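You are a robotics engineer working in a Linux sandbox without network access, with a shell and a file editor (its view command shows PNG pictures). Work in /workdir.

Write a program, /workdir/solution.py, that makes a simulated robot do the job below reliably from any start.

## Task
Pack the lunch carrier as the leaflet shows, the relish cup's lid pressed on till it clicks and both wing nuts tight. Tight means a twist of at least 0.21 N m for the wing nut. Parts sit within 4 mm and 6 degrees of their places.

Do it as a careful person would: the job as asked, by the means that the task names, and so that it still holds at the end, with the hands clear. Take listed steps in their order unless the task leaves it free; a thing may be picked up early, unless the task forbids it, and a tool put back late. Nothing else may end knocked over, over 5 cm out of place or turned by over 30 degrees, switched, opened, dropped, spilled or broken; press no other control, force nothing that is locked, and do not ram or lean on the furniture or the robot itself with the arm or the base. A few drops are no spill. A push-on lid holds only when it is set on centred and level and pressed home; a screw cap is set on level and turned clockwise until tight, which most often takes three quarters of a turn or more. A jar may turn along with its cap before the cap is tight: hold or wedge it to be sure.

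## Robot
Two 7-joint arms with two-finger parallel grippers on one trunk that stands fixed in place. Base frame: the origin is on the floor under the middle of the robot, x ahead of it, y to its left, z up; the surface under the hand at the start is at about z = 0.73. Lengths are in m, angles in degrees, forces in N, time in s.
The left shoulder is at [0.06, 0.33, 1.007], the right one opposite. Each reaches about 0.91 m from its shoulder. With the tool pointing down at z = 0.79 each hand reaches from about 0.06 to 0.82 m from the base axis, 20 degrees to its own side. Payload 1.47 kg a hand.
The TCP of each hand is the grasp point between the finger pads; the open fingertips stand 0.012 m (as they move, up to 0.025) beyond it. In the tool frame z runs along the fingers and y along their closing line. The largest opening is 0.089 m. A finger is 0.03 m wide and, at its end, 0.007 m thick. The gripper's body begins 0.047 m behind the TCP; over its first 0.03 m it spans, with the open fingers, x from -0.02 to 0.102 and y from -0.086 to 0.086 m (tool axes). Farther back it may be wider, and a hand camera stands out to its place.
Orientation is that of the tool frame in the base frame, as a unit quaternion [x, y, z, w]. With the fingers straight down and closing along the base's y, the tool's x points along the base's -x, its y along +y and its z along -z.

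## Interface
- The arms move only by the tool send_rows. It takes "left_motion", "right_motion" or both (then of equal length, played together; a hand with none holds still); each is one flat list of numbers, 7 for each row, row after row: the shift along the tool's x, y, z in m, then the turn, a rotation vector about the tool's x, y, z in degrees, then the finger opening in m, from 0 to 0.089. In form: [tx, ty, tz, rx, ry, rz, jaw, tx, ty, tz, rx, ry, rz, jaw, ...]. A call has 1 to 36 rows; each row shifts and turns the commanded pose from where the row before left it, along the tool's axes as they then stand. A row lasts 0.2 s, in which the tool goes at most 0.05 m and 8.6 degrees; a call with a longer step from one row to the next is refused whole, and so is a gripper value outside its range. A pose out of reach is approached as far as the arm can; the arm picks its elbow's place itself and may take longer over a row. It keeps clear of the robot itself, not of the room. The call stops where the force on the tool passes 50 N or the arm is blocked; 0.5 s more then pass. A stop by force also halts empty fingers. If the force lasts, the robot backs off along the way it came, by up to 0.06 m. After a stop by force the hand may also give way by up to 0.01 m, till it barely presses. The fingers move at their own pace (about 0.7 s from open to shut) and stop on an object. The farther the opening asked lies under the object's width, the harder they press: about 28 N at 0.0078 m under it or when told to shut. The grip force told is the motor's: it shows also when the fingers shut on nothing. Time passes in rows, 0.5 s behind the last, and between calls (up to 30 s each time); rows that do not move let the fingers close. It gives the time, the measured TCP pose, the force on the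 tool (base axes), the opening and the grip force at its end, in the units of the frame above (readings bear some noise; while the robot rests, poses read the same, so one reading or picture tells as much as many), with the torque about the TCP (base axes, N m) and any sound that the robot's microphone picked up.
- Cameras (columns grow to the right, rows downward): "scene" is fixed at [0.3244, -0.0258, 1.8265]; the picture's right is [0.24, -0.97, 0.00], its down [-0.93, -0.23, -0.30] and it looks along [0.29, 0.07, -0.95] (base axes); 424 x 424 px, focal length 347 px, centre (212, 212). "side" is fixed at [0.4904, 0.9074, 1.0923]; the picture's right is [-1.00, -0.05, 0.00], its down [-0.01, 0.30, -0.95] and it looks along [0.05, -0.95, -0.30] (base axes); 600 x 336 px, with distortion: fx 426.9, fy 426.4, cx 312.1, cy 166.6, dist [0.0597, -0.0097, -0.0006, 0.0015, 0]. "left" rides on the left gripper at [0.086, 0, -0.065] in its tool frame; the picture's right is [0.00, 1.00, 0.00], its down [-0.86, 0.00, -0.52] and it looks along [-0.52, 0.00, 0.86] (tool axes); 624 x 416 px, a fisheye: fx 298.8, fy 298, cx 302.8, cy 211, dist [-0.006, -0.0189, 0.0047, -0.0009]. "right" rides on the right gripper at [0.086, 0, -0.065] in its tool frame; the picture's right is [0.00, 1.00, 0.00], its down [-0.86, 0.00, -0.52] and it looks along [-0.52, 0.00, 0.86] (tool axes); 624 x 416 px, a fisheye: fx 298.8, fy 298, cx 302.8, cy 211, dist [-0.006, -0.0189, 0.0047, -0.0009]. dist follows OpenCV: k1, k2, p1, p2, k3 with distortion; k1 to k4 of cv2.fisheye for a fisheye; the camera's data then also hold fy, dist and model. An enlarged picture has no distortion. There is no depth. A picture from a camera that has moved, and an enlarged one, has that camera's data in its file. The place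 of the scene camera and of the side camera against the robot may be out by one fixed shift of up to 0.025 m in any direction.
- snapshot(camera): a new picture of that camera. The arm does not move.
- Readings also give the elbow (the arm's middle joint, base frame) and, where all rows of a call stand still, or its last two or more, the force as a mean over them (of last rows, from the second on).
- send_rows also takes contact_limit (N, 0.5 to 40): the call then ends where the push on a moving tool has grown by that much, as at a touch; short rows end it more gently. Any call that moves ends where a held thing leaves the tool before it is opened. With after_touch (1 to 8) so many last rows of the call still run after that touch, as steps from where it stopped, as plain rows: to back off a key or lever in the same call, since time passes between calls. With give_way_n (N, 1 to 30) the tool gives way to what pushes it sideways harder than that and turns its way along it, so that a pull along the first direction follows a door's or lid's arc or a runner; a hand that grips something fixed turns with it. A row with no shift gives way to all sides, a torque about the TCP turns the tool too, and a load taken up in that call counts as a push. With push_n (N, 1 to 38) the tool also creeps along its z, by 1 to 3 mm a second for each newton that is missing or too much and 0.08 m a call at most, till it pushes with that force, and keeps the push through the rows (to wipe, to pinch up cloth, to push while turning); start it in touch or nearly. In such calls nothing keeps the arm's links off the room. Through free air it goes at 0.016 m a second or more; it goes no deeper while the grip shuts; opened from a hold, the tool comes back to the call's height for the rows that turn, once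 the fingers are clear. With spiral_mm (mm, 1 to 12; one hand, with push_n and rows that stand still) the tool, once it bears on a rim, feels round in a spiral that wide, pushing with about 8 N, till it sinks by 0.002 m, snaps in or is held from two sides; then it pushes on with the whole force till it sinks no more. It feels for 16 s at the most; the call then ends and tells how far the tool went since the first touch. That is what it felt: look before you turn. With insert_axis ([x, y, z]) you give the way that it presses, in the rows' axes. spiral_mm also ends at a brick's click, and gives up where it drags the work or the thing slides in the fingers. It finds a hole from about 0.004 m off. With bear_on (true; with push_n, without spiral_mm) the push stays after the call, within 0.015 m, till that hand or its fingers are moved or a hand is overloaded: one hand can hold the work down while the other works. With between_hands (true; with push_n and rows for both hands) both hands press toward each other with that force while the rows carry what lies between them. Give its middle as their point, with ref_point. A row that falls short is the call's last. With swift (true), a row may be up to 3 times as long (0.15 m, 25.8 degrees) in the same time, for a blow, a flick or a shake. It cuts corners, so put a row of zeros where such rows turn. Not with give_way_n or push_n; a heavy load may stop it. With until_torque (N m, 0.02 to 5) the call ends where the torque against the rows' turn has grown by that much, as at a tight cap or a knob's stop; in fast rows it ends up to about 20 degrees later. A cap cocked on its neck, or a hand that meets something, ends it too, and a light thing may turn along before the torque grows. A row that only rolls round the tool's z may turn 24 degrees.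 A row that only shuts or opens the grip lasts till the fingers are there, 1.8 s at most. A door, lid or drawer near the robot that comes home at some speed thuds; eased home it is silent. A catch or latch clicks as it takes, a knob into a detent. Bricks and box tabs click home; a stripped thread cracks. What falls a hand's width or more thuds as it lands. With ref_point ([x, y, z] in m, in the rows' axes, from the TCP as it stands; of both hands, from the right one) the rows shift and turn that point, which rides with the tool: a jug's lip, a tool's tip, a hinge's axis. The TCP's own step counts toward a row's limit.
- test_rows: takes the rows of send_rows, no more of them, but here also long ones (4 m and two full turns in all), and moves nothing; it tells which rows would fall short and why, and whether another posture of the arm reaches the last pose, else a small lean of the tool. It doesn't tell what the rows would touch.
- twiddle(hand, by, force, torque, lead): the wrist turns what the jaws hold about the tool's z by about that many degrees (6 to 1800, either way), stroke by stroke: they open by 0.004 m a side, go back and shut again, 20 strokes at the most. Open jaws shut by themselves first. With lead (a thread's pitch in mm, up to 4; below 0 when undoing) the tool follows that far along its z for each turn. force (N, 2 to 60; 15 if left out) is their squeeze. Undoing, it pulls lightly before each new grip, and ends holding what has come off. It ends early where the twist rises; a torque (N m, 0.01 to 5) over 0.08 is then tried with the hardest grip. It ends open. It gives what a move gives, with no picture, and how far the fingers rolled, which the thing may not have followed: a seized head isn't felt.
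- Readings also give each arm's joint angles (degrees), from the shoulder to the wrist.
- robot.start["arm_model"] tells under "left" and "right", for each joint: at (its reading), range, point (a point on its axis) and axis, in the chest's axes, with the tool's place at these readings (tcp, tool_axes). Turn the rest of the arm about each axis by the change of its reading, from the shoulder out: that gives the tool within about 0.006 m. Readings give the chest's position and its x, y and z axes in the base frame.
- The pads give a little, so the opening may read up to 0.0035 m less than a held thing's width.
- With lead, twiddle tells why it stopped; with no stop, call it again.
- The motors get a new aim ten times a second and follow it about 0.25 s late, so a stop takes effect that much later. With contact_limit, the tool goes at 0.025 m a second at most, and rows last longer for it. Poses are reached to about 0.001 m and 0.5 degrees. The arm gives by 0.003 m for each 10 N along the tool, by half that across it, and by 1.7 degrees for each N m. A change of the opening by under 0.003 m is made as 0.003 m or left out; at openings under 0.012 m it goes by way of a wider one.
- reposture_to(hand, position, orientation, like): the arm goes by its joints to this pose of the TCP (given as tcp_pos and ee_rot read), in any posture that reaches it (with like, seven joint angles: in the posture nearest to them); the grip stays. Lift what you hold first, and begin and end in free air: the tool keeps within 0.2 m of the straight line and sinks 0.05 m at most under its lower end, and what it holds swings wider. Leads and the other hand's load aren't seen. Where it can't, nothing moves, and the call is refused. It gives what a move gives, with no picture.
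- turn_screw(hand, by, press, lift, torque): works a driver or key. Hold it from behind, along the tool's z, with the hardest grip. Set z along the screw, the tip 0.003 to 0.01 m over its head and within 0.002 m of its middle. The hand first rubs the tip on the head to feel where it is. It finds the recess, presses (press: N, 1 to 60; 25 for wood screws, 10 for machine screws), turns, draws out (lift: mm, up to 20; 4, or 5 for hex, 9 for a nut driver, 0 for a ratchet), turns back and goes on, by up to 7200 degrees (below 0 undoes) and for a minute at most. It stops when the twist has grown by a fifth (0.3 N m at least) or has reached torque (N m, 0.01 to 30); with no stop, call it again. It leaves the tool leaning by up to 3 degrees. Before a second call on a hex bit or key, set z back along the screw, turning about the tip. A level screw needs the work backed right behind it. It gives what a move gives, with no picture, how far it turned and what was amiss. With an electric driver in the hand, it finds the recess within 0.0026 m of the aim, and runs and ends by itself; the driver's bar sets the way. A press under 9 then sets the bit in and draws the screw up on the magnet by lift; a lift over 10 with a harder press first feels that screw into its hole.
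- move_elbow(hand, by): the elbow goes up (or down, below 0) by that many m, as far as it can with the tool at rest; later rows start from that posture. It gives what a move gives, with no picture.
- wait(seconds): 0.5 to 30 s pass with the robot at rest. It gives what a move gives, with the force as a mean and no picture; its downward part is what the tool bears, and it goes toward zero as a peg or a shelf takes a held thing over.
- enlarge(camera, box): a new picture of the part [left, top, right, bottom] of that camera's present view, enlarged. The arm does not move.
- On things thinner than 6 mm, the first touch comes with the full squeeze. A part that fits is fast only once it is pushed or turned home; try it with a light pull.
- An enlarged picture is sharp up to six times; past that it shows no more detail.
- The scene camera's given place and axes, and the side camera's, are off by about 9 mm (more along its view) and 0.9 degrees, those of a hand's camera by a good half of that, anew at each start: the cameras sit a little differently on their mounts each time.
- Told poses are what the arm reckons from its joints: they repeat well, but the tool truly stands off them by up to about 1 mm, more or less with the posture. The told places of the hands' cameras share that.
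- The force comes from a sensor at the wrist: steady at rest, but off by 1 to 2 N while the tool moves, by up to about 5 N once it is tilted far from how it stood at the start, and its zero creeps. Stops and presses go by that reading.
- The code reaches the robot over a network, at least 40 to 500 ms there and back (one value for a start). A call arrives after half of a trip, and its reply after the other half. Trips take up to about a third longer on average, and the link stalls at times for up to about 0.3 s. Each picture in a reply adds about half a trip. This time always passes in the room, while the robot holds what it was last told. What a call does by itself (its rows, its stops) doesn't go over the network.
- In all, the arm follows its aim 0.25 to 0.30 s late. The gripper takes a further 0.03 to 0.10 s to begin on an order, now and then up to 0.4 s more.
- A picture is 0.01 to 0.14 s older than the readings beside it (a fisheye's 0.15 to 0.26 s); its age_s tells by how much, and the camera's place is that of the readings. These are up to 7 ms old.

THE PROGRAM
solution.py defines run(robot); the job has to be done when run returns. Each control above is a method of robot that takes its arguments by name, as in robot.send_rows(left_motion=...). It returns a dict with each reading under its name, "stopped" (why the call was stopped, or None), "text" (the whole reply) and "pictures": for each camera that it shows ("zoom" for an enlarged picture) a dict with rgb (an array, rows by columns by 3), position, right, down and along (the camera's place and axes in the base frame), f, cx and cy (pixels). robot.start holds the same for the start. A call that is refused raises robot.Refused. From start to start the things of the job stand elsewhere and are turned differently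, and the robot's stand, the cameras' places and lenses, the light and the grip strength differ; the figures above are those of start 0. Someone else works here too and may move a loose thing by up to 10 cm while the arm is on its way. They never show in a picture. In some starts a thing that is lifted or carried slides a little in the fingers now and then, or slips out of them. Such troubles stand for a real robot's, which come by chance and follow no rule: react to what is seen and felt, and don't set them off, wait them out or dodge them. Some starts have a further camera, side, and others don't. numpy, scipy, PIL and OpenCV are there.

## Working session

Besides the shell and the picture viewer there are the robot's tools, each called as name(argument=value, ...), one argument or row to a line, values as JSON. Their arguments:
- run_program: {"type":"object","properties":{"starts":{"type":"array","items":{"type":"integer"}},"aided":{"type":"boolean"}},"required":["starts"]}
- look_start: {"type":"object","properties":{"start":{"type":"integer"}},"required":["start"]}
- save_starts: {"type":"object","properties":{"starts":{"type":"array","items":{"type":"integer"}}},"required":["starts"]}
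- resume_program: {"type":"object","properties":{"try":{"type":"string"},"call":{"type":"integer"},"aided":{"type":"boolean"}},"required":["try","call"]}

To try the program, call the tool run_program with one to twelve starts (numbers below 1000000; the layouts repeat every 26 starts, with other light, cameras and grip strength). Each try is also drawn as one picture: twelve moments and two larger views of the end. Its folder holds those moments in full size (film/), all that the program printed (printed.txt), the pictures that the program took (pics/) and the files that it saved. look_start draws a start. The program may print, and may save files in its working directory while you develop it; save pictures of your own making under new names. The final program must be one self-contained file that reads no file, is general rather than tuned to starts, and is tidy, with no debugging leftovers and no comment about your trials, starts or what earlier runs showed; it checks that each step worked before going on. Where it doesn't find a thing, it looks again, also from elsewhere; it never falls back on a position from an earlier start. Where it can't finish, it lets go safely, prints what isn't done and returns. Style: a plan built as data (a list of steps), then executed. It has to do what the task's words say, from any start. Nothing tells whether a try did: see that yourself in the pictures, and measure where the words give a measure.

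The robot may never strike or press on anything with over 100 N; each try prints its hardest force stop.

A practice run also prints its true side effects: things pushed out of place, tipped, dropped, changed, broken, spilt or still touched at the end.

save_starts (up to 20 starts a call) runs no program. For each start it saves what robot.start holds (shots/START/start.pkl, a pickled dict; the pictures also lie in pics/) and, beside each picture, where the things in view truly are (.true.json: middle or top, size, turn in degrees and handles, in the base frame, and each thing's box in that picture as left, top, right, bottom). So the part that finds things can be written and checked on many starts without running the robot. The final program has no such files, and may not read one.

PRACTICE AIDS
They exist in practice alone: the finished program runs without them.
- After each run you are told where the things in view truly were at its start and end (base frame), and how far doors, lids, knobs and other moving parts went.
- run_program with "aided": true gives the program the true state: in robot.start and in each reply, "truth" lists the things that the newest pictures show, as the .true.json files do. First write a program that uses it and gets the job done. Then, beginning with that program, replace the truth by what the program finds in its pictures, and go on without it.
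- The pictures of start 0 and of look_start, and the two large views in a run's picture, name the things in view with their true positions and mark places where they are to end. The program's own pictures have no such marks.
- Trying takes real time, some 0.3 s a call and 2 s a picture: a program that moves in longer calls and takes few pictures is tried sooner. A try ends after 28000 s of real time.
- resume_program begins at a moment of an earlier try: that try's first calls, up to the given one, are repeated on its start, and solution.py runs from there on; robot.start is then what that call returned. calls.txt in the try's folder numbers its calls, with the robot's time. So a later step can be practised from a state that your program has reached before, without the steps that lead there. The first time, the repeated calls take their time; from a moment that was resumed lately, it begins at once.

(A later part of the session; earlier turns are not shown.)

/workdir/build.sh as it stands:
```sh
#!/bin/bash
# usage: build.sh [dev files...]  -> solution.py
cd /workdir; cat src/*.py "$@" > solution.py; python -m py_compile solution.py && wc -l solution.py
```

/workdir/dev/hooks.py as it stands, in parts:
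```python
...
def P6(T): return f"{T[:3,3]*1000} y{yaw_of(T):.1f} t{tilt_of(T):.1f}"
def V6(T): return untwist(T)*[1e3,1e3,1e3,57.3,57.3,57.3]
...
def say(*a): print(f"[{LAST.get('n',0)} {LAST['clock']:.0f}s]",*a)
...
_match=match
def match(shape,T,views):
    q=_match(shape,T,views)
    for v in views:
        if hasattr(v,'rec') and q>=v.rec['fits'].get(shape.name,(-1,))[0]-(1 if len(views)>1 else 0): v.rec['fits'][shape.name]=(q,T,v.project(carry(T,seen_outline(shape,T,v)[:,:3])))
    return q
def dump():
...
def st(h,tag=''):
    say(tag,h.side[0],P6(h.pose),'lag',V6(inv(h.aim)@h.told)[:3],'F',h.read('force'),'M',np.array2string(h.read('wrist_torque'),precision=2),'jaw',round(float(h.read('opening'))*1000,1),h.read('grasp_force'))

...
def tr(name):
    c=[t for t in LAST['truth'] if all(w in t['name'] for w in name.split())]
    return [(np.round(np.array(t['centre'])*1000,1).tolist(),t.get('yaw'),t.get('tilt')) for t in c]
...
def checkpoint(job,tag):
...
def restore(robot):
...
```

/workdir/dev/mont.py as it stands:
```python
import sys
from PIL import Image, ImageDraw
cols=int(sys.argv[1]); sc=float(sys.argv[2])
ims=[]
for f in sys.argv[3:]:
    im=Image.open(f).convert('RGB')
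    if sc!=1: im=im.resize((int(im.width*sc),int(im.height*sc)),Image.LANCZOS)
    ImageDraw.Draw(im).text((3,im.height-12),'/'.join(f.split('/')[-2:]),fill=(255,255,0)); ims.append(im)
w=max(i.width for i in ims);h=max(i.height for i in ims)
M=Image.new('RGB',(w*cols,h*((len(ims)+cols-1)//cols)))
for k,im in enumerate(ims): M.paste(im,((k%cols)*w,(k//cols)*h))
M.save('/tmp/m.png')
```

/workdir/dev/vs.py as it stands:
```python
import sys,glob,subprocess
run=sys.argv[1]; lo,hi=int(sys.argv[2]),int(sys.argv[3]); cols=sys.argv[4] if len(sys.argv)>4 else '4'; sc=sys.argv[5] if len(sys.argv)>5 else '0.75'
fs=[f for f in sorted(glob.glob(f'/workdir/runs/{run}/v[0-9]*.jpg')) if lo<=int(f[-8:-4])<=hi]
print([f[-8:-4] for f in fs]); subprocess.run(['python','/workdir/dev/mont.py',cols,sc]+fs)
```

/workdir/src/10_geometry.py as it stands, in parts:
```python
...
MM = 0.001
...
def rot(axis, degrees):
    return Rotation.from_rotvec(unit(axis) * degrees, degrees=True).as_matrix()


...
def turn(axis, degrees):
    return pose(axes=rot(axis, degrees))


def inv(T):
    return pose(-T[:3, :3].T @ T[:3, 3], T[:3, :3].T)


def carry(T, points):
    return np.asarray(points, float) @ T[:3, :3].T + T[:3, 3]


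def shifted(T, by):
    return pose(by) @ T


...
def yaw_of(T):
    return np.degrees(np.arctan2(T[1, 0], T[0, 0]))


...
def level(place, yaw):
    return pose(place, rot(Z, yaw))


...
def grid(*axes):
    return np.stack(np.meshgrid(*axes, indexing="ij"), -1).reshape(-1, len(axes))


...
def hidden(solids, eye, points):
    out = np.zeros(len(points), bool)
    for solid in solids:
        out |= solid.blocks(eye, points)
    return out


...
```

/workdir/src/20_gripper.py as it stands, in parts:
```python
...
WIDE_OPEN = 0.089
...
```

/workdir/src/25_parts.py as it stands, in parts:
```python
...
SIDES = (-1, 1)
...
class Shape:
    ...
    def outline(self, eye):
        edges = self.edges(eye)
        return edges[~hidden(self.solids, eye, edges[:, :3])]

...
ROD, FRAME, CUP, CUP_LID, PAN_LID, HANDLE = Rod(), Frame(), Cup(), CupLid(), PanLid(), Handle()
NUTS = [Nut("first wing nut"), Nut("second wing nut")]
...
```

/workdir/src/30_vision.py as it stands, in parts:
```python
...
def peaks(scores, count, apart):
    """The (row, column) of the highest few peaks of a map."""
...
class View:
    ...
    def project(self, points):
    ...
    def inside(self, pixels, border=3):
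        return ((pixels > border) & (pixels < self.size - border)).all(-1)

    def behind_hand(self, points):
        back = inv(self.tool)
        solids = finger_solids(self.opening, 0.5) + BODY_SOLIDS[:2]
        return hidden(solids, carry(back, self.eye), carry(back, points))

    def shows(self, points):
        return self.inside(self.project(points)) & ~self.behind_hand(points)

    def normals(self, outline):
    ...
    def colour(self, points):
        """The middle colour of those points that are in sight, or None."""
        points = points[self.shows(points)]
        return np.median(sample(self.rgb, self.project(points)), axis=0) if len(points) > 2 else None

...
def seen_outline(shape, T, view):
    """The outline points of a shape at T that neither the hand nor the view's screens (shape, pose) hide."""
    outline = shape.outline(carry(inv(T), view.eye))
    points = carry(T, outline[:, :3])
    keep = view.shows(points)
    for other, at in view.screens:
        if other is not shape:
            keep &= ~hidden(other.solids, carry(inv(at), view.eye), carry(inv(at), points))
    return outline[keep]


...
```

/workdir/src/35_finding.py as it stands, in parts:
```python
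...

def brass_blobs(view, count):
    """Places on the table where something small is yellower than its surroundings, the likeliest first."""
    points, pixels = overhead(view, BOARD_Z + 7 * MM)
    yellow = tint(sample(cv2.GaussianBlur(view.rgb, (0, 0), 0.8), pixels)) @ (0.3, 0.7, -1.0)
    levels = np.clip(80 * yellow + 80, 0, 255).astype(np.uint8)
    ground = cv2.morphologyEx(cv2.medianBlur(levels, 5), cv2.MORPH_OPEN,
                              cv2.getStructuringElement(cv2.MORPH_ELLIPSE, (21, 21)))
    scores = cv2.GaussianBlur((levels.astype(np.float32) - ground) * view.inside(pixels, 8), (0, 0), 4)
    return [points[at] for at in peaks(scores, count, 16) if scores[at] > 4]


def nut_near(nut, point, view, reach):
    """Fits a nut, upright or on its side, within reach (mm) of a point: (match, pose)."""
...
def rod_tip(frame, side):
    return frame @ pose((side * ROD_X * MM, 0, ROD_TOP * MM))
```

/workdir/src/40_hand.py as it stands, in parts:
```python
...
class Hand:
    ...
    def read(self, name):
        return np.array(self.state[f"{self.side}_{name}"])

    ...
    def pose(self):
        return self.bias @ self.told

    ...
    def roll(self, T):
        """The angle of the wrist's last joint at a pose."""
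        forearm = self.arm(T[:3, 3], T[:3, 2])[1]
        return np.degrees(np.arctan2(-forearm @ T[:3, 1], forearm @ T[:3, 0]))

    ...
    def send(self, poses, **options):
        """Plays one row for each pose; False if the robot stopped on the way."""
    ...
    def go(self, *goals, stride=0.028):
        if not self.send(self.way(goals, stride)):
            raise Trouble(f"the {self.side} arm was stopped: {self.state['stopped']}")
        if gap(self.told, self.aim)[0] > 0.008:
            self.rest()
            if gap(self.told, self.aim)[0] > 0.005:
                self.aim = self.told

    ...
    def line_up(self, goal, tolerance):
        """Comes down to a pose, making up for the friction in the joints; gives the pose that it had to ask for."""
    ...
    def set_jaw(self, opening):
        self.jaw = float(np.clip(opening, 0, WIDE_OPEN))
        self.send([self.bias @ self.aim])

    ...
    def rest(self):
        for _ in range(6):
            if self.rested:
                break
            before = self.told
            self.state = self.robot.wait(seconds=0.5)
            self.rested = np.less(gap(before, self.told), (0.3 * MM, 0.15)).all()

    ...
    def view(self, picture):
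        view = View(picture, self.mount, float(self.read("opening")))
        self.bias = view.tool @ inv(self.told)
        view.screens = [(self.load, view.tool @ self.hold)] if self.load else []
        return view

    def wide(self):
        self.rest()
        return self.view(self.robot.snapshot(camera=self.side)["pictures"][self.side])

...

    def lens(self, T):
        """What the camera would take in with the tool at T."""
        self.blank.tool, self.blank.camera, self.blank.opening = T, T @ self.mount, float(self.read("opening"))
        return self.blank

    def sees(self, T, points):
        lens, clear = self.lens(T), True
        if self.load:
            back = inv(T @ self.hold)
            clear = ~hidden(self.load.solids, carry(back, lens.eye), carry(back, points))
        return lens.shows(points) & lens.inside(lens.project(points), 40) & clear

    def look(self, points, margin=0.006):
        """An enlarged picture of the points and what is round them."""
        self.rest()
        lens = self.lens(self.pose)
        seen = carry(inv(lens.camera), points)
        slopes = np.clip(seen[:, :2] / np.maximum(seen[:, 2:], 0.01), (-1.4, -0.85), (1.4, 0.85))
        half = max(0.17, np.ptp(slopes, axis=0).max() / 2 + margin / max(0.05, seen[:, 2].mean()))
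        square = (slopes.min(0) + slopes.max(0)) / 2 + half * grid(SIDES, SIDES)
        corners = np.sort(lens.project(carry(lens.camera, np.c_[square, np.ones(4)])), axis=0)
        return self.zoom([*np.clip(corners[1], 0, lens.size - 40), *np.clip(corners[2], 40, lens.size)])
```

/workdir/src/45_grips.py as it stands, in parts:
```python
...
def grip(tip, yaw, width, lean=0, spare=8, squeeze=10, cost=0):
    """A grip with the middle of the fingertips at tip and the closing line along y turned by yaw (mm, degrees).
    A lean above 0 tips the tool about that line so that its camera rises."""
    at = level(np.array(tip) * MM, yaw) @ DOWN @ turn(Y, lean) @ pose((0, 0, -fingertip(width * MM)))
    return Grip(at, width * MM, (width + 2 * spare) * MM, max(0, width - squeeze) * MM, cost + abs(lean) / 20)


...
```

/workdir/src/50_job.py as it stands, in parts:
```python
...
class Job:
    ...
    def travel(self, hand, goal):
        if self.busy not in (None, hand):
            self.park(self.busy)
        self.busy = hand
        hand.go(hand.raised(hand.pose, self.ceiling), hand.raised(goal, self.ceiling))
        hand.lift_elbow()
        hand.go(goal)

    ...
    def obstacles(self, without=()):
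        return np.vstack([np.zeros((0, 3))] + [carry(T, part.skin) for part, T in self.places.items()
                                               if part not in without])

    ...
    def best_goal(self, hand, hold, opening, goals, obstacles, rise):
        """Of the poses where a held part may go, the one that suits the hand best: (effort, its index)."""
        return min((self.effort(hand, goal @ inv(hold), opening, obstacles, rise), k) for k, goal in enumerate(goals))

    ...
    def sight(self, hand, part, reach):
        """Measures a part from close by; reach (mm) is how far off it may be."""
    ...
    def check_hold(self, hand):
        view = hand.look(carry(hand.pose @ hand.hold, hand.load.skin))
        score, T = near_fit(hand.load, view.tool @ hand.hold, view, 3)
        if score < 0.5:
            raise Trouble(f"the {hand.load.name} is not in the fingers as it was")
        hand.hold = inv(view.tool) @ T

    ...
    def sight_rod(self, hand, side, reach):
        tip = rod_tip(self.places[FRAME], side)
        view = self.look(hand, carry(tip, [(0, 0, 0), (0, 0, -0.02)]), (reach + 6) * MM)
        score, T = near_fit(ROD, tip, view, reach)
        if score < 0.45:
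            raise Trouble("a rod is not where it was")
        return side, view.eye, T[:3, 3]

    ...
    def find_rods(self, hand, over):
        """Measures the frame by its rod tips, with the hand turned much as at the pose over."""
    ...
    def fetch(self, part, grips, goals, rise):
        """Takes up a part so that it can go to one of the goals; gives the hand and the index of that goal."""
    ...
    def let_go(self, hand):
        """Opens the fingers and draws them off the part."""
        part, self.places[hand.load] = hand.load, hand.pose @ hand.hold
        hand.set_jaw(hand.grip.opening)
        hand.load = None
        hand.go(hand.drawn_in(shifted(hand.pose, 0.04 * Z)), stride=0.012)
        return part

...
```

View /tmp/m.png

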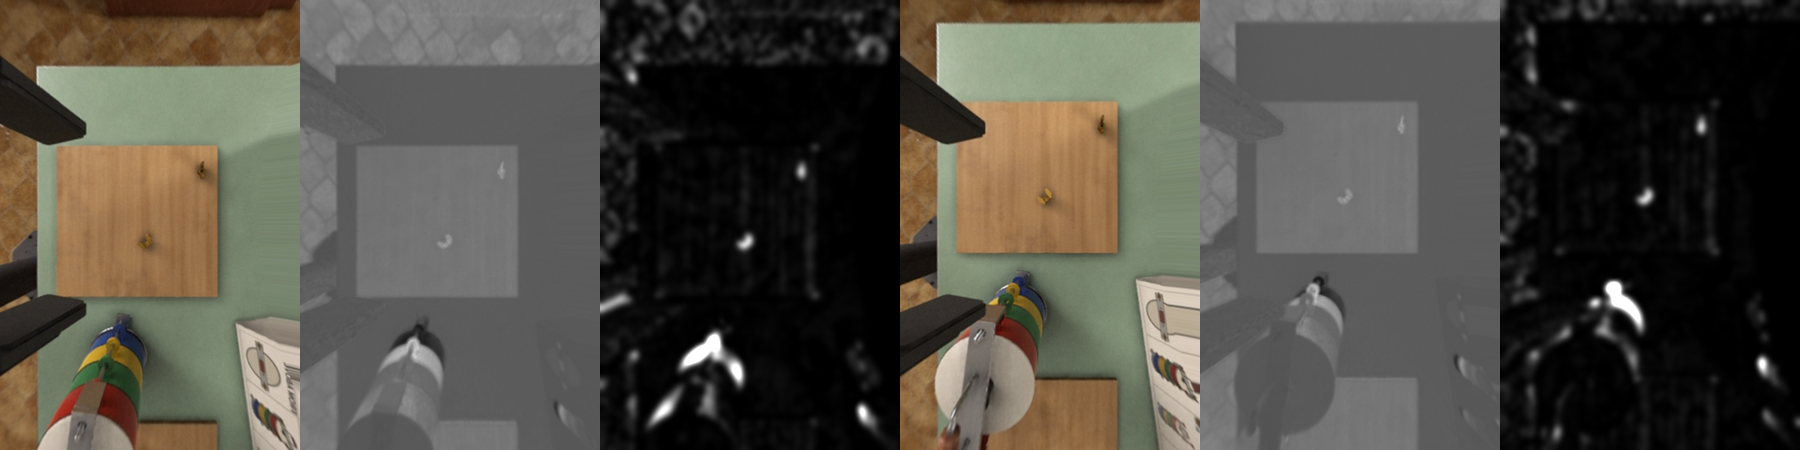

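```bash
cd /workdir && python - <<'EOF'
p='src/35_finding.py'; s=open(p).read()
s=s.replace('''def brass_blobs(view, count):''','''def brass_blobs(view):''')
s=s.replace('''    return [points[at] for at in peaks(scores, count, 16) if scores[at] > 4]''','''    blobs = [points[at] for at in peaks(scores, 30, 16) if scores[at] > 5]
    return [p for p in blobs if 0.41 < p[0] < 0.87 and view.clear(p + 0.008 * grid(SIDES, SIDES, [0])).all()]''')
open(p,'w').write(s)
p='src/30_vision.py'; s=open(p).read()
s=s.replace('''    def shows(self, points):
        return self.inside(self.project(points)) & ~self.behind_hand(points)
''','''    def clear(self, points, own=None):
        """Which points are in the picture, and behind neither the hand nor a screen (shape, pose) other than own."""
        keep = self.inside(self.project(points)) & ~self.behind_hand(points)
        for shape, at in self.screens:
            if shape is not own:
                keep &= ~hidden(shape.solids, carry(inv(at), self.eye), carry(inv(at), points))
        return keep
''')
s=s.replace("points = points[self.shows(points)]","points = points[self.clear(points)]")
a=s.index('    """The outline points of a shape at T that neither'); b=s.index("def match(")
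s=s[:a]+'''    outline = shape.outline(carry(inv(T), view.eye))
    return outline[view.clear(carry(T, outline[:, :3]), shape)]


'''+s[b:]
open(p,'w').write(s)
p='src/40_hand.py'; s=open(p).read()
a=s.index("    def lens(self, T):"); b=s.index("    def look(self")
s=s[:a]+'''    def lens(self, T):
        """What the camera would take in with the tool at T."""
        lens = self.blank
        lens.tool, lens.camera, lens.opening = T, T @ self.mount, float(self.read("opening"))
        lens.screens = [(self.load, T @ self.hold)] if self.load else []
        return lens

    def sees(self, T, points):
        lens = self.lens(T)
        return lens.clear(points) & lens.inside(lens.project(points), 40)

'''+s[b:]
open(p,'w').write(s)
EOF
cat > dev/x5.py <<'EOF'


def run(robot):
    job=restore(robot); hand=job.hands[1]; nut=NUTS[0]
    try:
        hand.jaw=WIDE_OPEN; job.travel(hand, pose((0.62, -0.26, 1.0), rot(Y, -20) @ rot(X, 180)))
        v=hand.wide(); v.screens+=[(p,job.places[p]) for p in job.packed]
        found=[]
        for b in brass_blobs(v)[:3]:
            q,T=nut_near(nut,b,job.look(hand,b[None],.03),8); say('blob',b*1000,round(q,2),P6(T))
            if q>.5: found.append(T)
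        job.places[nut],job.places[NUTS[1]]=sorted(found,key=tilt_of)[:2]
        tips=sorted([rod_tip(job.places[FRAME],s) for s in SIDES],key=lambda T:T[1,3]); side=1 if rod_tip(job.places[FRAME],1)[1,3]<0 else -1
        grips=[grip((0,0,5+16*np.sin(np.radians(abs(l)))),y,32,l,6,6) for y in(90,270) for l in(0,-8,8,-16,16)]
        goals=[level(tips[0][:3,3],y) for y in range(0,360,20)]
        hand,k=job.fetch(nut,grips,goals,.02); checkpoint(job,'nut in hand')
        job.find_rods(hand,goals[k]@inv(hand.hold))
        tool=lambda r: level(rod_tip(job.places[FRAME],side)[:3,3]+r*Z,20*k)@inv(hand.hold)
        job.travel(hand,tool(.02)); job.check_hold(hand)
        _,eye,p=job.sight_rod(hand,side,2); say('rod',p*1000,rod_tip(job.places[FRAME],side)[:3,3]*1000)
        asked=hand.line_up(tool(.004),.35*MM); job.check_hold(hand); job.sight_rod(hand,side,2); checkpoint(job,'over')
        for i in range(12):
            hand.send([shifted(hand.bias@hand.aim,-1*MM*Z)]); hand.rest(); say('down',(inv(tool(0))@hand.pose)[:3,3]*1000,hand.read('force'))
            if hand.read('force')[2]>3: break
        job.check_hold(hand); checkpoint(job,'on')
        job.let_go(hand); job.sight(hand,nut,3); say(tr('nut'),'rel',V6(inv(rod_tip(job.places[FRAME],side))@job.places[nut])); checkpoint(job,'left')
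    except Trouble as e: say('TROUBLE',e)
    finally: dump()
EOF
./build.sh dev/hooks.py runs/016_start6/ck_402.txt dev/x5.py
```

```text
1322 solution.py
```

resume_program(
  try="016_start6",
  call=402,
  aided=true,
)

```text
start 6: the program ran to its end; ended at 666 s after 43 calls; force stops 0; side effects: lc nut1 is still touched; picture: runs/017_start6/film.png
truly, at the start (base frame, m): carrier frame middle [0.59, 0.013, 0.83], turned -83.0 degrees; blue lunch pan middle [0.588, -0.349, 0.759], turned 91.0 degrees; yellow lunch pan middle [0.51, 0.429, 0.759], turned 137.0 degrees; green lunch pan middle [0.53, -0.188, 0.759], turned 178.0 degrees; red lunch pan middle [0.56, 0.23, 0.759], turned 0.0 degrees; relish cup middle [0.77, 0.29, 0.75], turned -90.0 degrees; lunch pan lid middle [0.733, 0.385, 0.751], turned -90.0 degrees; carrier handle middle [0.735, -0.21, 0.778], turned -90.0 degrees; relish cup lid middle [0.735, 0.188, 0.744], turned -90.0 degrees; wing nut middle [0.649, -0.225, 0.745], turned -40.0 degrees; wing nut middle [0.76, -0.365, 0.747], turned -90.0 degrees; parts board middle [0.63, 0.305, 0.734], turned -90.0 degrees
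truly, at the end (base frame, m): carrier frame middle [0.59, 0.013, 0.83], turned -83.0 degrees; blue lunch pan middle [0.591, 0.012, 0.757], turned -83.0 degrees; yellow lunch pan middle [0.59, 0.013, 0.795], turned -82.0 degrees; green lunch pan middle [0.591, 0.013, 0.833], turned -83.0 degrees; red lunch pan middle [0.591, 0.012, 0.871], turned -83.0 degrees; lunch pan lid middle [0.592, 0.012, 0.9], turned 170.0 degrees; carrier handle middle [0.591, 0.012, 0.925], turned -83.0 degrees; wing nut middle [0.648, -0.224, 0.745], turned -40.0 degrees; wing nut middle [0.6, -0.06, 0.944], turned -20.0 degrees; parts board middle [0.63, -0.265, 0.734], turned -90.0 degrees; parts board middle [0.63, 0.305, 0.734], turned -90.0 degrees; lunch carrier leaflet middle [0.958, 0.14, 0.863], turned -98.0 degrees
truly, parts that move: second towel arm turns from 0 (shut) to 122 (open) degrees: 77 at the start, 77 to 77 on the way, 77 at the end; third towel arm turns from 0 (shut) to 122 (open) degrees: 117 at the start, 117 to 117 on the way, 117 at the end
[408 620s] blob [ 654.  -222.9  745. ] 0.66 [ 655.5 -216.1  741.3] y-40.2 t89.9
[409 620s] blob [ 762.  -365.4  745. ] 0.73 [ 762.8 -366.   735.9] y90.1 t0.4
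[410 620s] blob [ 438.  -593.4  745. ] 0.16 [ 427.4 -582.4  744.5] y43.3 t86.2
[410 620s] == first wing nut right grip [ 0.   3.3 31. ] y-90.0 t172.0 at [ 762.8 -366.   735.9] y90.1 t0.4
[415 630s] sight first wing nut [ 761.1 -365.1  737.2] y89.9 t0.6 q0.80
[419 634s] sight first wing nut [ 760.7 -365.3  737.3] y89.9 t0.5 q0.80
[421 638s] feel True tool [ 755.  -366.2  766.9] y-0.4 t172.2 F [-0.2  0.4  0.3]
[425 641s] hold vs plan [ 0.  -2.6  1.7 -0.5 -0.7 -0.1] q0.78 jaw 32.0 17.8
[425 641s] checkpoint nut in hand 425
[433 654s] frame [591.4  12.8 729.8] y97.3 t0.0 miss 0.07
[438 659s] hold vs plan [ 0.  -2.5  1.5 -0.1 -0.3  0.3] q0.78 jaw 32.0 17.7
[439 659s] rod [600.4 -60.6 929.8] [600.8 -60.6 929.8]
[443 666s] lined [0.2 0.1 1. ] asked [ 0.3  0.7 -0.1]
[444 666s] hold vs plan [ 0.  -2.5  1.5 -0.1 -0.4  0.3] q0.80 jaw 32.0 17.6
[445 666s] TROUBLE a rod is not where it was
```

```bash
cd /workdir; python dev/vs.py 017_start6 400 600 4 .75
```

```text
['0407', '0408', '0409', '0410', '0415', '0419', '0425', '0429', '0433', '0438', '0439', '0444', '0445']
```

View /tmp/m.png

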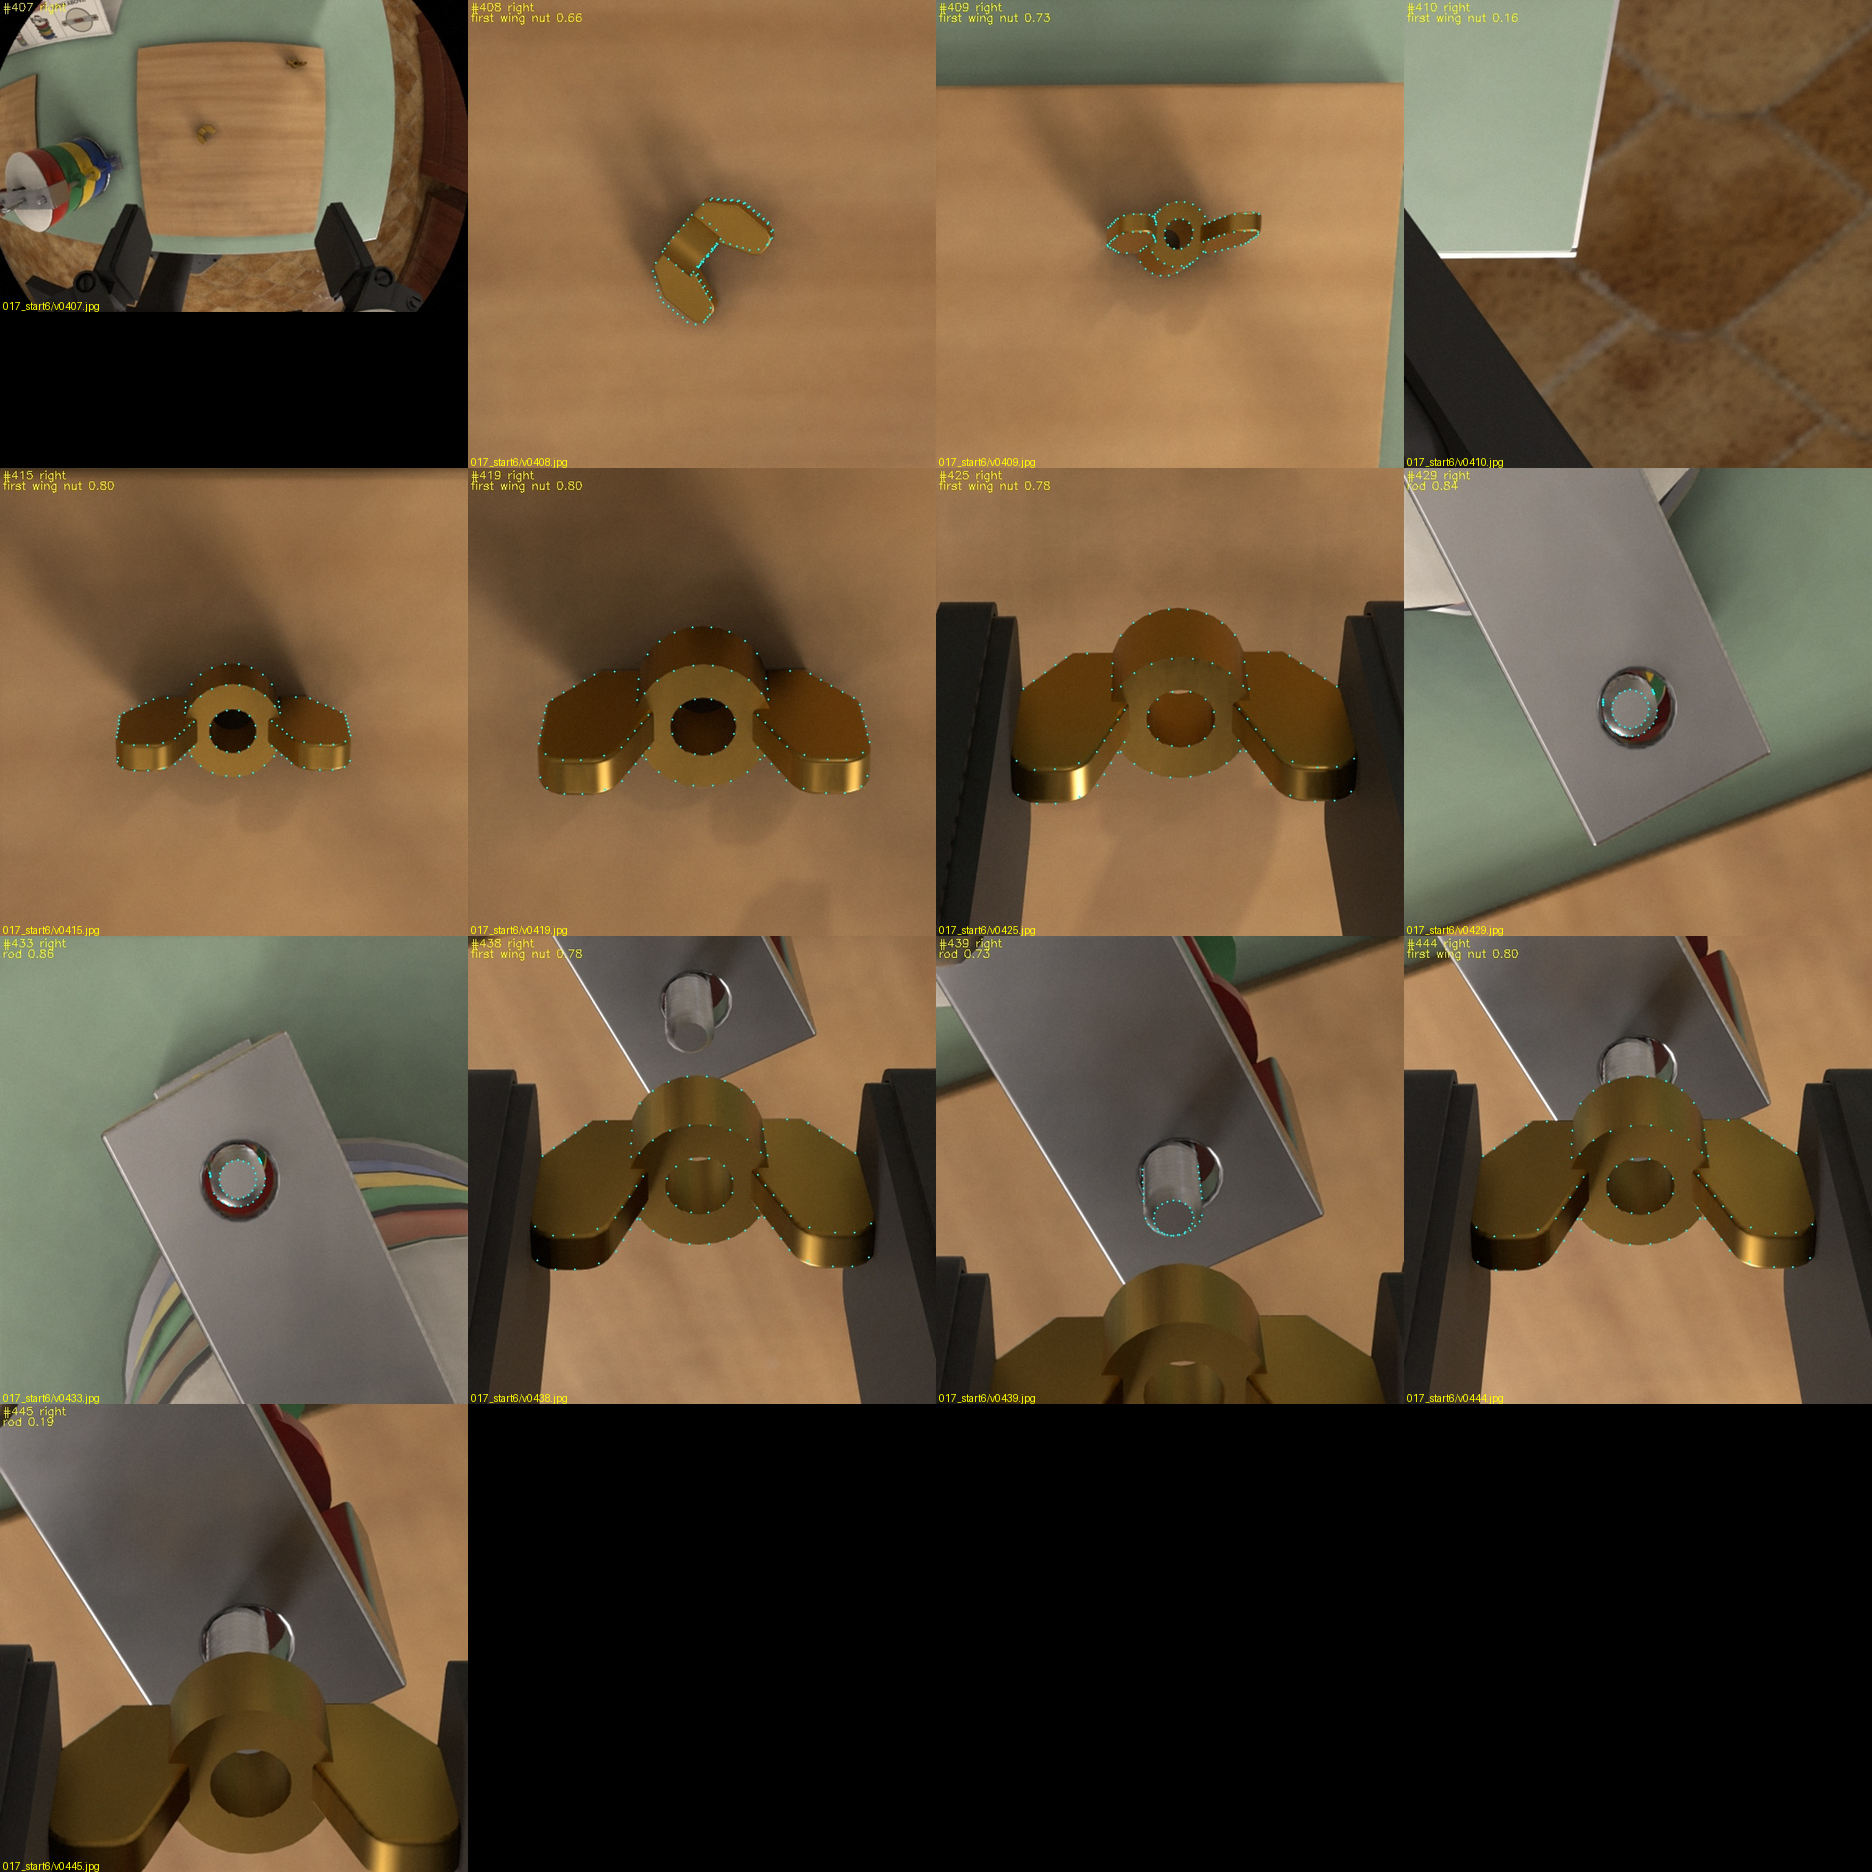

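```bash
cd /workdir && grep -E "^(41[6-9]|42[0-4]) " runs/017_start6/log.txt | cut -c1-260; cat > dev/x5.py <<'EOF'


def run(robot):
    job=restore(robot); hand=job.hands[1]; nut=NUTS[0]
    try:
        side=1 if rod_tip(job.places[FRAME],1)[1,3]<0 else -1
        goals=[level(rod_tip(job.places[FRAME],side)[:3,3],y) for y in range(0,360,20)]
        k=job.best_goal(hand, hand.hold, .044, goals, job.obstacles(), .02)[1]
        job.find_rods(hand,goals[k]@inv(hand.hold))
        tool=lambda r: level(rod_tip(job.places[FRAME],side)[:3,3]+r*Z,20*k)@inv(hand.hold)
        job.travel(hand,tool(.02)); job.check_hold(hand)
        _,eye,p=job.sight_rod(hand,side,2); say('rod',p*1000,rod_tip(job.places[FRAME],side)[:3,3]*1000)
        asked=hand.line_up(tool(.004),.35*MM)
        for i in range(14):
            hand.send([shifted(hand.bias@hand.aim,-1*MM*Z)]); hand.rest(); say('down',(hand.pose-tool(0))[:3,3]*1000,hand.read('force'))
            if hand.read('force')[2]>3: break
        job.check_hold(hand); checkpoint(job,'on')
        job.let_go(hand); job.sight(hand,nut,3); say(tr('nut'),'rel',V6(inv(rod_tip(job.places[FRAME],side))@job.places[nut])); checkpoint(job,'left')
        N=job.places[nut]; N=level(N[:3,3],yaw_of(N))
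        T=min([N@grip((0,0,10),y,3.8).at for y in(0,180)],key=hand.roll); say('roll',hand.roll(T))
        hand.jaw=.02; hand.go(shifted(T,.02*Z)); hand.line_up(T,.5*MM)
        for s in range(14):
            hand.set_jaw(0); hand.rest(); A=hand.bias@hand.aim; st(hand,'shut')
            ok=hand.send([A@turn(Z,a) for a in range(15,181,15)],until_torque=.15); hand.rest(); st(hand,f'turned {ok}')
            hand.set_jaw(.014); B=hand.bias@hand.aim
            hand.go(shifted(B,.02*Z)); job.places[nut]=level(job.places[nut][:3,3],yaw_of(job.places[nut])+yaw_of(B)-yaw_of(A))
            try: job.sight(hand,nut,3)
            except Trouble as e: say(e)
            say(tr('nut')[-2:])
            if not ok: break
            hand.send([shifted(B,.02*Z)@turn(Z,-a) for a in range(20,181,20)]); hand.go(shifted(A,(job.places[nut][2,3]-N[2,3])*Z)); N=job.places[nut]
    except Trouble as e: say('TROUBLE',e)
    finally: dump()
EOF
./build.sh dev/hooks.py runs/017_start6/ck_425.txt dev/x5.py
```

```text
416 631.5 send_rows r rows3 {} tcp=[0.7545, -0.3661, 0.7965] ee_=[0.998, -0.005, 0.07, -0.006] for=[-0.2, 0.6, -0.1] wri=[-0.08, -0.02, 0.0] ope=0.0437 gra=0.0 joi=[-3.1, 49.9, -0.2, 73.7, 1.6, 48.5, -3.6] 
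417 632.7 wait r rows0 {'seconds': 0.5} tcp=[0.7546, -0.3661, 0.797] ee_=[0.998, -0.005, 0.07, -0.006] for=[-0.3, 0.4, 0.2] wri=[-0.07, -0.04, 0.0] ope=0.0437 gra=0.0 joi=[-3.1, 49.9, -0.2, 73.7, 1.6, 48.4, -3.6] 
418 633.9 wait r rows0 {'seconds': 0.5} tcp=[0.7545, -0.3661, 0.7969] ee_=[0.998, -0.005, 0.07, -0.006] for=[-0.4, 0.5, 0.3] wri=[-0.07, -0.05, 0.0] ope=0.0437 gra=0.1 joi=[-3.1, 49.9, -0.2, 73.7, 1.6, 48.4, -3.6] 
420 635.1 send_rows r rows1 {} tcp=[0.7543, -0.3662, 0.7966] ee_=[0.998, -0.005, 0.067, -0.001] for=[-0.3, 0.4, 0.2] wri=[-0.07, -0.05, 0.0] ope=0.0437 gra=0.1 joi=[-2.8, 50.1, -0.5, 73.3, 1.2, 48.9, -3.3] 
421 637.5 send_rows r rows8 {'contact_limit': 5} tcp=[0.7541, -0.3658, 0.7668] ee_=[0.998, -0.004, 0.067, -0.001] for=[-0.2, 0.4, 0.3] wri=[-0.08, -0.04, 0.0] ope=0.0432 gra=0.1 joi=[-2.8, 52.8, -0.4, 73.7, 1.3, 45.8, -3.4] 
422 638.6 send_rows r rows1 {} tcp=[0.754, -0.366, 0.767] ee_=[0.998, -0.004, 0.067, -0.001] for=[-0.3, 0.6, 0.2] wri=[-0.09, -0.05, 0.0] ope=0.032 gra=17.8 joi=[-2.8, 52.7, -0.4, 73.7, 1.3, 45.8, -3.3] 
423 639.9 send_rows r rows3 {} tcp=[0.7521, -0.3675, 0.791] ee_=[0.998, -0.005, 0.064, -0.003] for=[0.2, 0.3, -0.4] wri=[-0.04, 0.02, 0.02] ope=0.032 gra=18.0 joi=[-3.1, 50.3, -0.3, 73.7, 1.4, 48.7, -3.6] 
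424 641.0 wait r rows0 {'seconds': 0.5} tcp=[0.7521, -0.3674, 0.7911] ee_=[0.998, -0.005, 0.064, -0.004] for=[-0.3, 0.5, 0.0] wri=[-0.08, -0.04, 0.01] ope=0.032 gra=17.8 joi=[-3.1, 50.4, -0.3, 73.7, 1.4, 48.7, -3.6] 
1327 solution.py
```

resume_program(
  try="017_start6",
  call=425,
  aided=true,
)

```text
start 6: the program ran to its end; ended at 910 s after 205 calls; force stops 0; side effects: none; picture: runs/018_start6/film.png
truly, at the start (base frame, m): carrier frame middle [0.59, 0.013, 0.83], turned -83.0 degrees; blue lunch pan middle [0.588, -0.349, 0.759], turned 91.0 degrees; yellow lunch pan middle [0.51, 0.429, 0.759], turned 137.0 degrees; green lunch pan middle [0.53, -0.188, 0.759], turned 178.0 degrees; red lunch pan middle [0.56, 0.23, 0.759], turned 0.0 degrees; relish cup middle [0.77, 0.29, 0.75], turned -90.0 degrees; lunch pan lid middle [0.733, 0.385, 0.751], turned -90.0 degrees; carrier handle middle [0.735, -0.21, 0.778], turned -90.0 degrees; relish cup lid middle [0.735, 0.188, 0.744], turned -90.0 degrees; wing nut middle [0.649, -0.225, 0.745], turned -40.0 degrees; wing nut middle [0.76, -0.365, 0.747], turned -90.0 degrees; parts board middle [0.63, 0.305, 0.734], turned -90.0 degrees
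truly, at the end (base frame, m): carrier frame middle [0.591, 0.013, 0.83], turned -83.0 degrees; blue lunch pan middle [0.592, 0.012, 0.757], turned -83.0 degrees; yellow lunch pan middle [0.591, 0.012, 0.795], turned -82.0 degrees; green lunch pan middle [0.592, 0.012, 0.833], turned -83.0 degrees; red lunch pan middle [0.592, 0.012, 0.872], turned -82.0 degrees; lunch pan lid middle [0.593, 0.011, 0.901], turned 170.0 degrees; carrier handle middle [0.591, 0.011, 0.925], turned -82.0 degrees; wing nut middle [0.648, -0.224, 0.745], turned -40.0 degrees; wing nut middle [0.601, -0.061, 0.929], turned -47.0 degrees; parts board middle [0.63, -0.265, 0.734], turned -90.0 degrees; parts board middle [0.63, 0.305, 0.734], turned -90.0 degrees; lunch carrier leaflet middle [0.958, 0.14, 0.863], turned -98.0 degrees
truly, parts that move: second towel arm turns from 0 (shut) to 122 (open) degrees: 77 at the start, 77 to 77 on the way, 77 at the end
 0.    0.  ] jaw 3.9 24.1
[571 833s] turned True r [601.7 -61.1 956.4] y-20.6 t179.7 lag [ 0.4  0.3 -0.5] F [-0.4  0.2  2.5] M [-0.12 -0.15 -0.01] jaw 3.9 24.0
[575 836s] sight first wing nut [601.4 -61.  921.5] y159.6 t0.5 q0.85
[575 836s] [([648.0, -224.0, 745.0], -40.0, 90), ([600.0, -61.0, 931.0], -21.0, 0)]
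[579 842s] shut r [601.3 -61.  956.4] y159.5 t179.9 lag [-0.  -0.3 -0.8] F [0.7 0.5 2.4] M [-0.07 -0.02 -0.01] jaw 3.9 23.8
[581 846s] turned True r [601.5 -60.9 955.9] y-20.2 t179.8 lag [ 0.2  0.1 -0.3] F [-0.1  0.8  0.1] M [-0.09 -0.07 -0.02] jaw 3.9 24.0
[585 850s] sight first wing nut [601.4 -61.  920.8] y-20.1 t0.5 q0.83
[585 850s] [([648.0, -224.0, 745.0], -40.0, 90), ([600.0, -61.0, 930.0], 160.0, 0)]
[589 856s] shut r [601.4 -61.  955.8] y159.5 t179.9 lag [-0.1 -0.3 -1. ] F [ 0.  -0.6  2.4] M [-0.07  0.    0.02] jaw 3.9 23.8
[591 860s] turned True r [601.3 -60.9 955.3] y-20.7 t179.8 lag [-0.   0.2 -0.5] F [-0.1  0.6  2.6] M [-0.05 -0.04  0.02] jaw 3.9 23.4
[596 864s] sight first wing nut [601.8 -60.9 920.3] y159.5 t0.3 q0.85
[596 864s] [([648.0, -224.0, 745.0], -40.0, 90), ([601.0, -61.0, 930.0], -21.0, 0)]
[600 871s] shut r [601.4 -60.8 954.9] y159.5 t179.8 lag [-0.1 -0.1 -0.6] F [0.7 1.  2.3] M [-0.03  0.    0.  ] jaw 3.9 24.2
[603 876s] turned True r [601.6 -60.8 954.3] y-20.5 t179.9 lag [0.3 0.  0. ] F [ 0.7  0.7 -0.1] M [-0.06  0.08  0.  ] jaw 3.9 23.5
[607 880s] sight first wing nut [601.9 -61.  919.8] y-20.4 t0.2 q0.83
[607 880s] [([648.0, -224.0, 745.0], -40.0, 90), ([601.0, -61.0, 929.0], 159.0, 0)]
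[611 886s] shut r [602.1 -61.  954.5] y159.4 t179.9 lag [-0.8 -0.  -0.7] F [ 0.3 -0.3  2.2] M [-0.12  0.02  0.01] jaw 3.9 23.6
[613 890s] turned True r [601.7 -60.9 954. ] y-20.2 t179.9 lag [ 0.4  0.  -0.2] F [ 0.4  0.9 -0.2] M [-0.08  0.02  0.  ] jaw 3.9 23.9
[618 895s] sight first wing nut [601.5 -60.9 919.4] y159.7 t0.2 q0.86
[618 895s] [([648.0, -224.0, 745.0], -40.0, 90), ([601.0, -61.0, 929.0], -20.0, 0)]
[622 902s] shut r [601.3 -61.1 954.4] y159.6 t179.7 lag [-0.  -0.4 -0.9] F [0.3 0.5 2.3] M [-0.09  0.02  0.  ] jaw 3.9 24.2
[623 903s] stop: stopped in row 3 (right hand): the torque grew by the amount asked; the commanded pose is now the measured one
[624 904s] turned False r [601.3 -61.  954.3] y133.5 t179.8 lag [0. 0. 0.] F [ 0.4  0.8 -0.1] M [-0.05  0.03 -0.01] jaw 3.9 23.7
[630 910s] sight first wing nut [602.  -61.1 919.5] y133.6 t0.5 q0.77
[630 910s] [([648.0, -224.0, 745.0], -40.0, 90), ([601.0, -61.0, 929.0], -47.0, 0)]
```

```bash
cd /workdir; head -50 runs/018_start6/printed.txt | cut -c1-220
```

```text
[433 654s] frame [591.4  12.8 729.8] y97.2 t0.0 miss 0.10
[438 659s] hold vs plan [ 0.  -2.5  1.6 -0.2 -0.4  0.3] q0.79 jaw 32.0 17.4
[439 659s] rod [600.5 -60.7 929.8] [600.6 -60.6 929.8]
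[449 673s] lined [-0.2 -0.1 -0.2] asked [0.  0.5 0.1]
[451 675s] down [-0.2 -0.2  2.8] [-0.1  0.2  0.1]
[453 677s] down [-0.4 -0.1  1.7] [0.  0.3 0. ]
[455 679s] down [-0.4 -0.1  1.6] [-0.1  0.3  0.1]
[457 681s] down [-0.3  0.   0.7] [-0.2  0.3  0.1]
[459 683s] down [-0.4 -0.1 -0.4] [-0.2  0.2  0. ]
[461 685s] down [-0.4 -0.2 -1.3] [-0.2  0.2  0.2]
[463 687s] down [-0.4 -0.1 -2.7] [-0.3  0.2  0.2]
[466 691s] down [ 0.  -0.2 -4.3] [-0.6 -2.2 -2.3]
[468 694s] down [ 0.7 -0.1 -4.3] [-0.8 -2.7 -1.3]
[470 696s] down [ 0.6 -0.1 -4.4] [ 0.6 -2.2 -0.3]
[473 699s] down [ 0.7  0.  -4.4] [-1.1 -2.2  1.5]
[475 701s] down [ 0.7  0.  -4.4] [-0.4 -2.9  2.7]
[479 705s] down [ 0.7  0.1 -4.4] [-0.9 -3.2  4. ]
[480 705s] hold vs plan [ 0.1 -2.8  1.6 -0.7 -0.9 -0.5] q0.83 jaw 32.0 17.1
[480 705s] checkpoint on 480
[485 712s] sight first wing nut [601.4 -60.7 925. ] y159.8 t0.2 q0.81
[485 712s] [([648.0, -224.0, 745.0], -40.0, 90), ([600.0, -60.0, 935.0], -20.0, 0)] rel [-0.2 -0.8 -4.8 -0.2  0.  62.6]
[485 712s] checkpoint left 485
[485 712s] roll -133.30470575006413
[488 720s] lined [-0.3 -0.3 -0.2] asked [0. 0. 0.]
[490 722s] shut r [601.7 -61.  960.9] y159.5 t179.8 lag [-0.3 -0.2 -1.8] F [0.2 0.  2.8] M [-0.05  0.    0.02] jaw 3.9 23.3
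[492 726s] turned True r [602.1 -61.  960.4] y-20.3 t179.8 lag [ 0.7  0.  -1.3] F [-0.7  0.1  3.6] M [-0.12 -0.03  0.03] jaw 3.9 24.0
[497 730s] sight first wing nut [601.3 -60.3 924.6] y-20.0 t0.3 q0.85
[497 730s] [([648.0, -224.0, 745.0], -40.0, 90), ([601.0, -60.0, 934.0], 160.0, 0)]
[501 737s] shut r [601.  -61.  958.8] y159.6 t179.8 lag [ 0.3 -0.4 -0.1] F [-0.5  2.7  0.3] M [-0.01  0.01  0.03] jaw 3.9 24.2
[503 741s] turned True r [601.1 -60.9 958.3] y-20.3 t179.8 lag [-0.2  0.3  0.4] F [0.  0.2 0.3] M [-0.04  0.02 -0.02] jaw 3.9 23.8
[508 745s] sight first wing nut [601.3 -60.8 924.4] y160.0 t0.2 q0.85
[508 745s] [([648.0, -224.0, 745.0], -40.0, 90), ([600.0, -61.0, 934.0], -20.0, 0)]
[512 751s] shut r [601.1 -60.9 958.6] y159.8 t179.8 lag [ 0.2 -0.3 -0.1] F [0.1 0.7 1.2] M [-0.02  0.02  0.01] jaw 3.9 24.1
[514 756s] turned True r [600.9 -60.8 958.4] y-20.3 t180.0 lag [-0.4  0.3  0.1] F [-0.2  0.4  0.1] M [-0.06 -0.02  0.  ] jaw 3.9 23.9
[519 760s] sight first wing nut [601.5 -60.9 923.7] y-20.0 t0.3 q0.84
[519 760s] [([648.0, -224.0, 745.0], -40.0, 90), ([600.0, -61.0, 933.0], 160.0, 0)]
[523 767s] shut r [602.1 -60.8 958.3] y159.6 t179.7 lag [-0.7  0.1 -0.5] F [ 0.5 -0.6  1. ] M [-0.06  0.    0.  ] jaw 3.9 24.3
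[526 772s] turned True r [601.1 -60.8 957.8] y-20.1 t179.8 lag [-0.2  0.2 -0. ] F [-0.5  0.9 -0.1] M [-0.05  0.02  0.02] jaw 3.9 24.1
[531 776s] sight first wing nut [601.7 -60.8 923.4] y160.2 t0.4 q0.84
[531 776s] [([648.0, -224.0, 745.0], -40.0, 90), ([601.0, -61.0, 933.0], -20.0, 0)]
[535 782s] shut r [601.4 -60.8 958. ] y159.4 t179.8 lag [-0.  -0.1 -0.6] F [0.7 0.8 2. ] M [-0.05 -0.01  0.01] jaw 3.9 23.9
[537 787s] turned True r [601.5 -60.7 957.5] y-20.5 t179.9 lag [ 0.1  0.  -0.1] F [0.  0.5 0.1] M [-0.06 -0.01 -0.02] jaw 3.9 23.9
[541 790s] sight first wing nut [601.6 -61.1 922.8] y-20.2 t0.3 q0.85
[541 790s] [([648.0, -224.0, 745.0], -40.0, 90), ([601.0, -61.0, 932.0], 160.0, 0)]
[545 796s] shut r [601.1 -61.1 958.2] y159.5 t179.9 lag [ 0.2 -0.5 -1.3] F [ 0.  -0.2  2.3] M [-0.12 -0.01  0.01] jaw 3.9 24.4
[548 802s] turned True r [602.  -61.3 957.5] y-20.7 t179.9 lag [ 0.7  0.4 -0.6] F [ 2.1 -0.3  2.3] M [-0.16 -0.2   0.01] jaw 3.9 23.6
[553 806s] sight first wing nut [601.7 -60.9 922.3] y159.4 t0.4 q0.83
[553 806s] [([648.0, -224.0, 745.0], -40.0, 90), ([600.0, -61.0, 932.0], -21.0, 0)]
[557 813s] shut r [601.4 -60.6 957.4] y159.6 t179.8 lag [ 0.1  0.1 -1. ] F [0.6 1.  2.5] M [-0.05  0.01 -0.02] jaw 3.9 24.3
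[559 817s] turned True r [601.6 -61.2 957. ] y-20.5 t179.8 lag [ 0.3  0.4 -0.6] F [1.9 0.2 2.6] M [-0.09  0.    0.02] jaw 3.9 23.6
```

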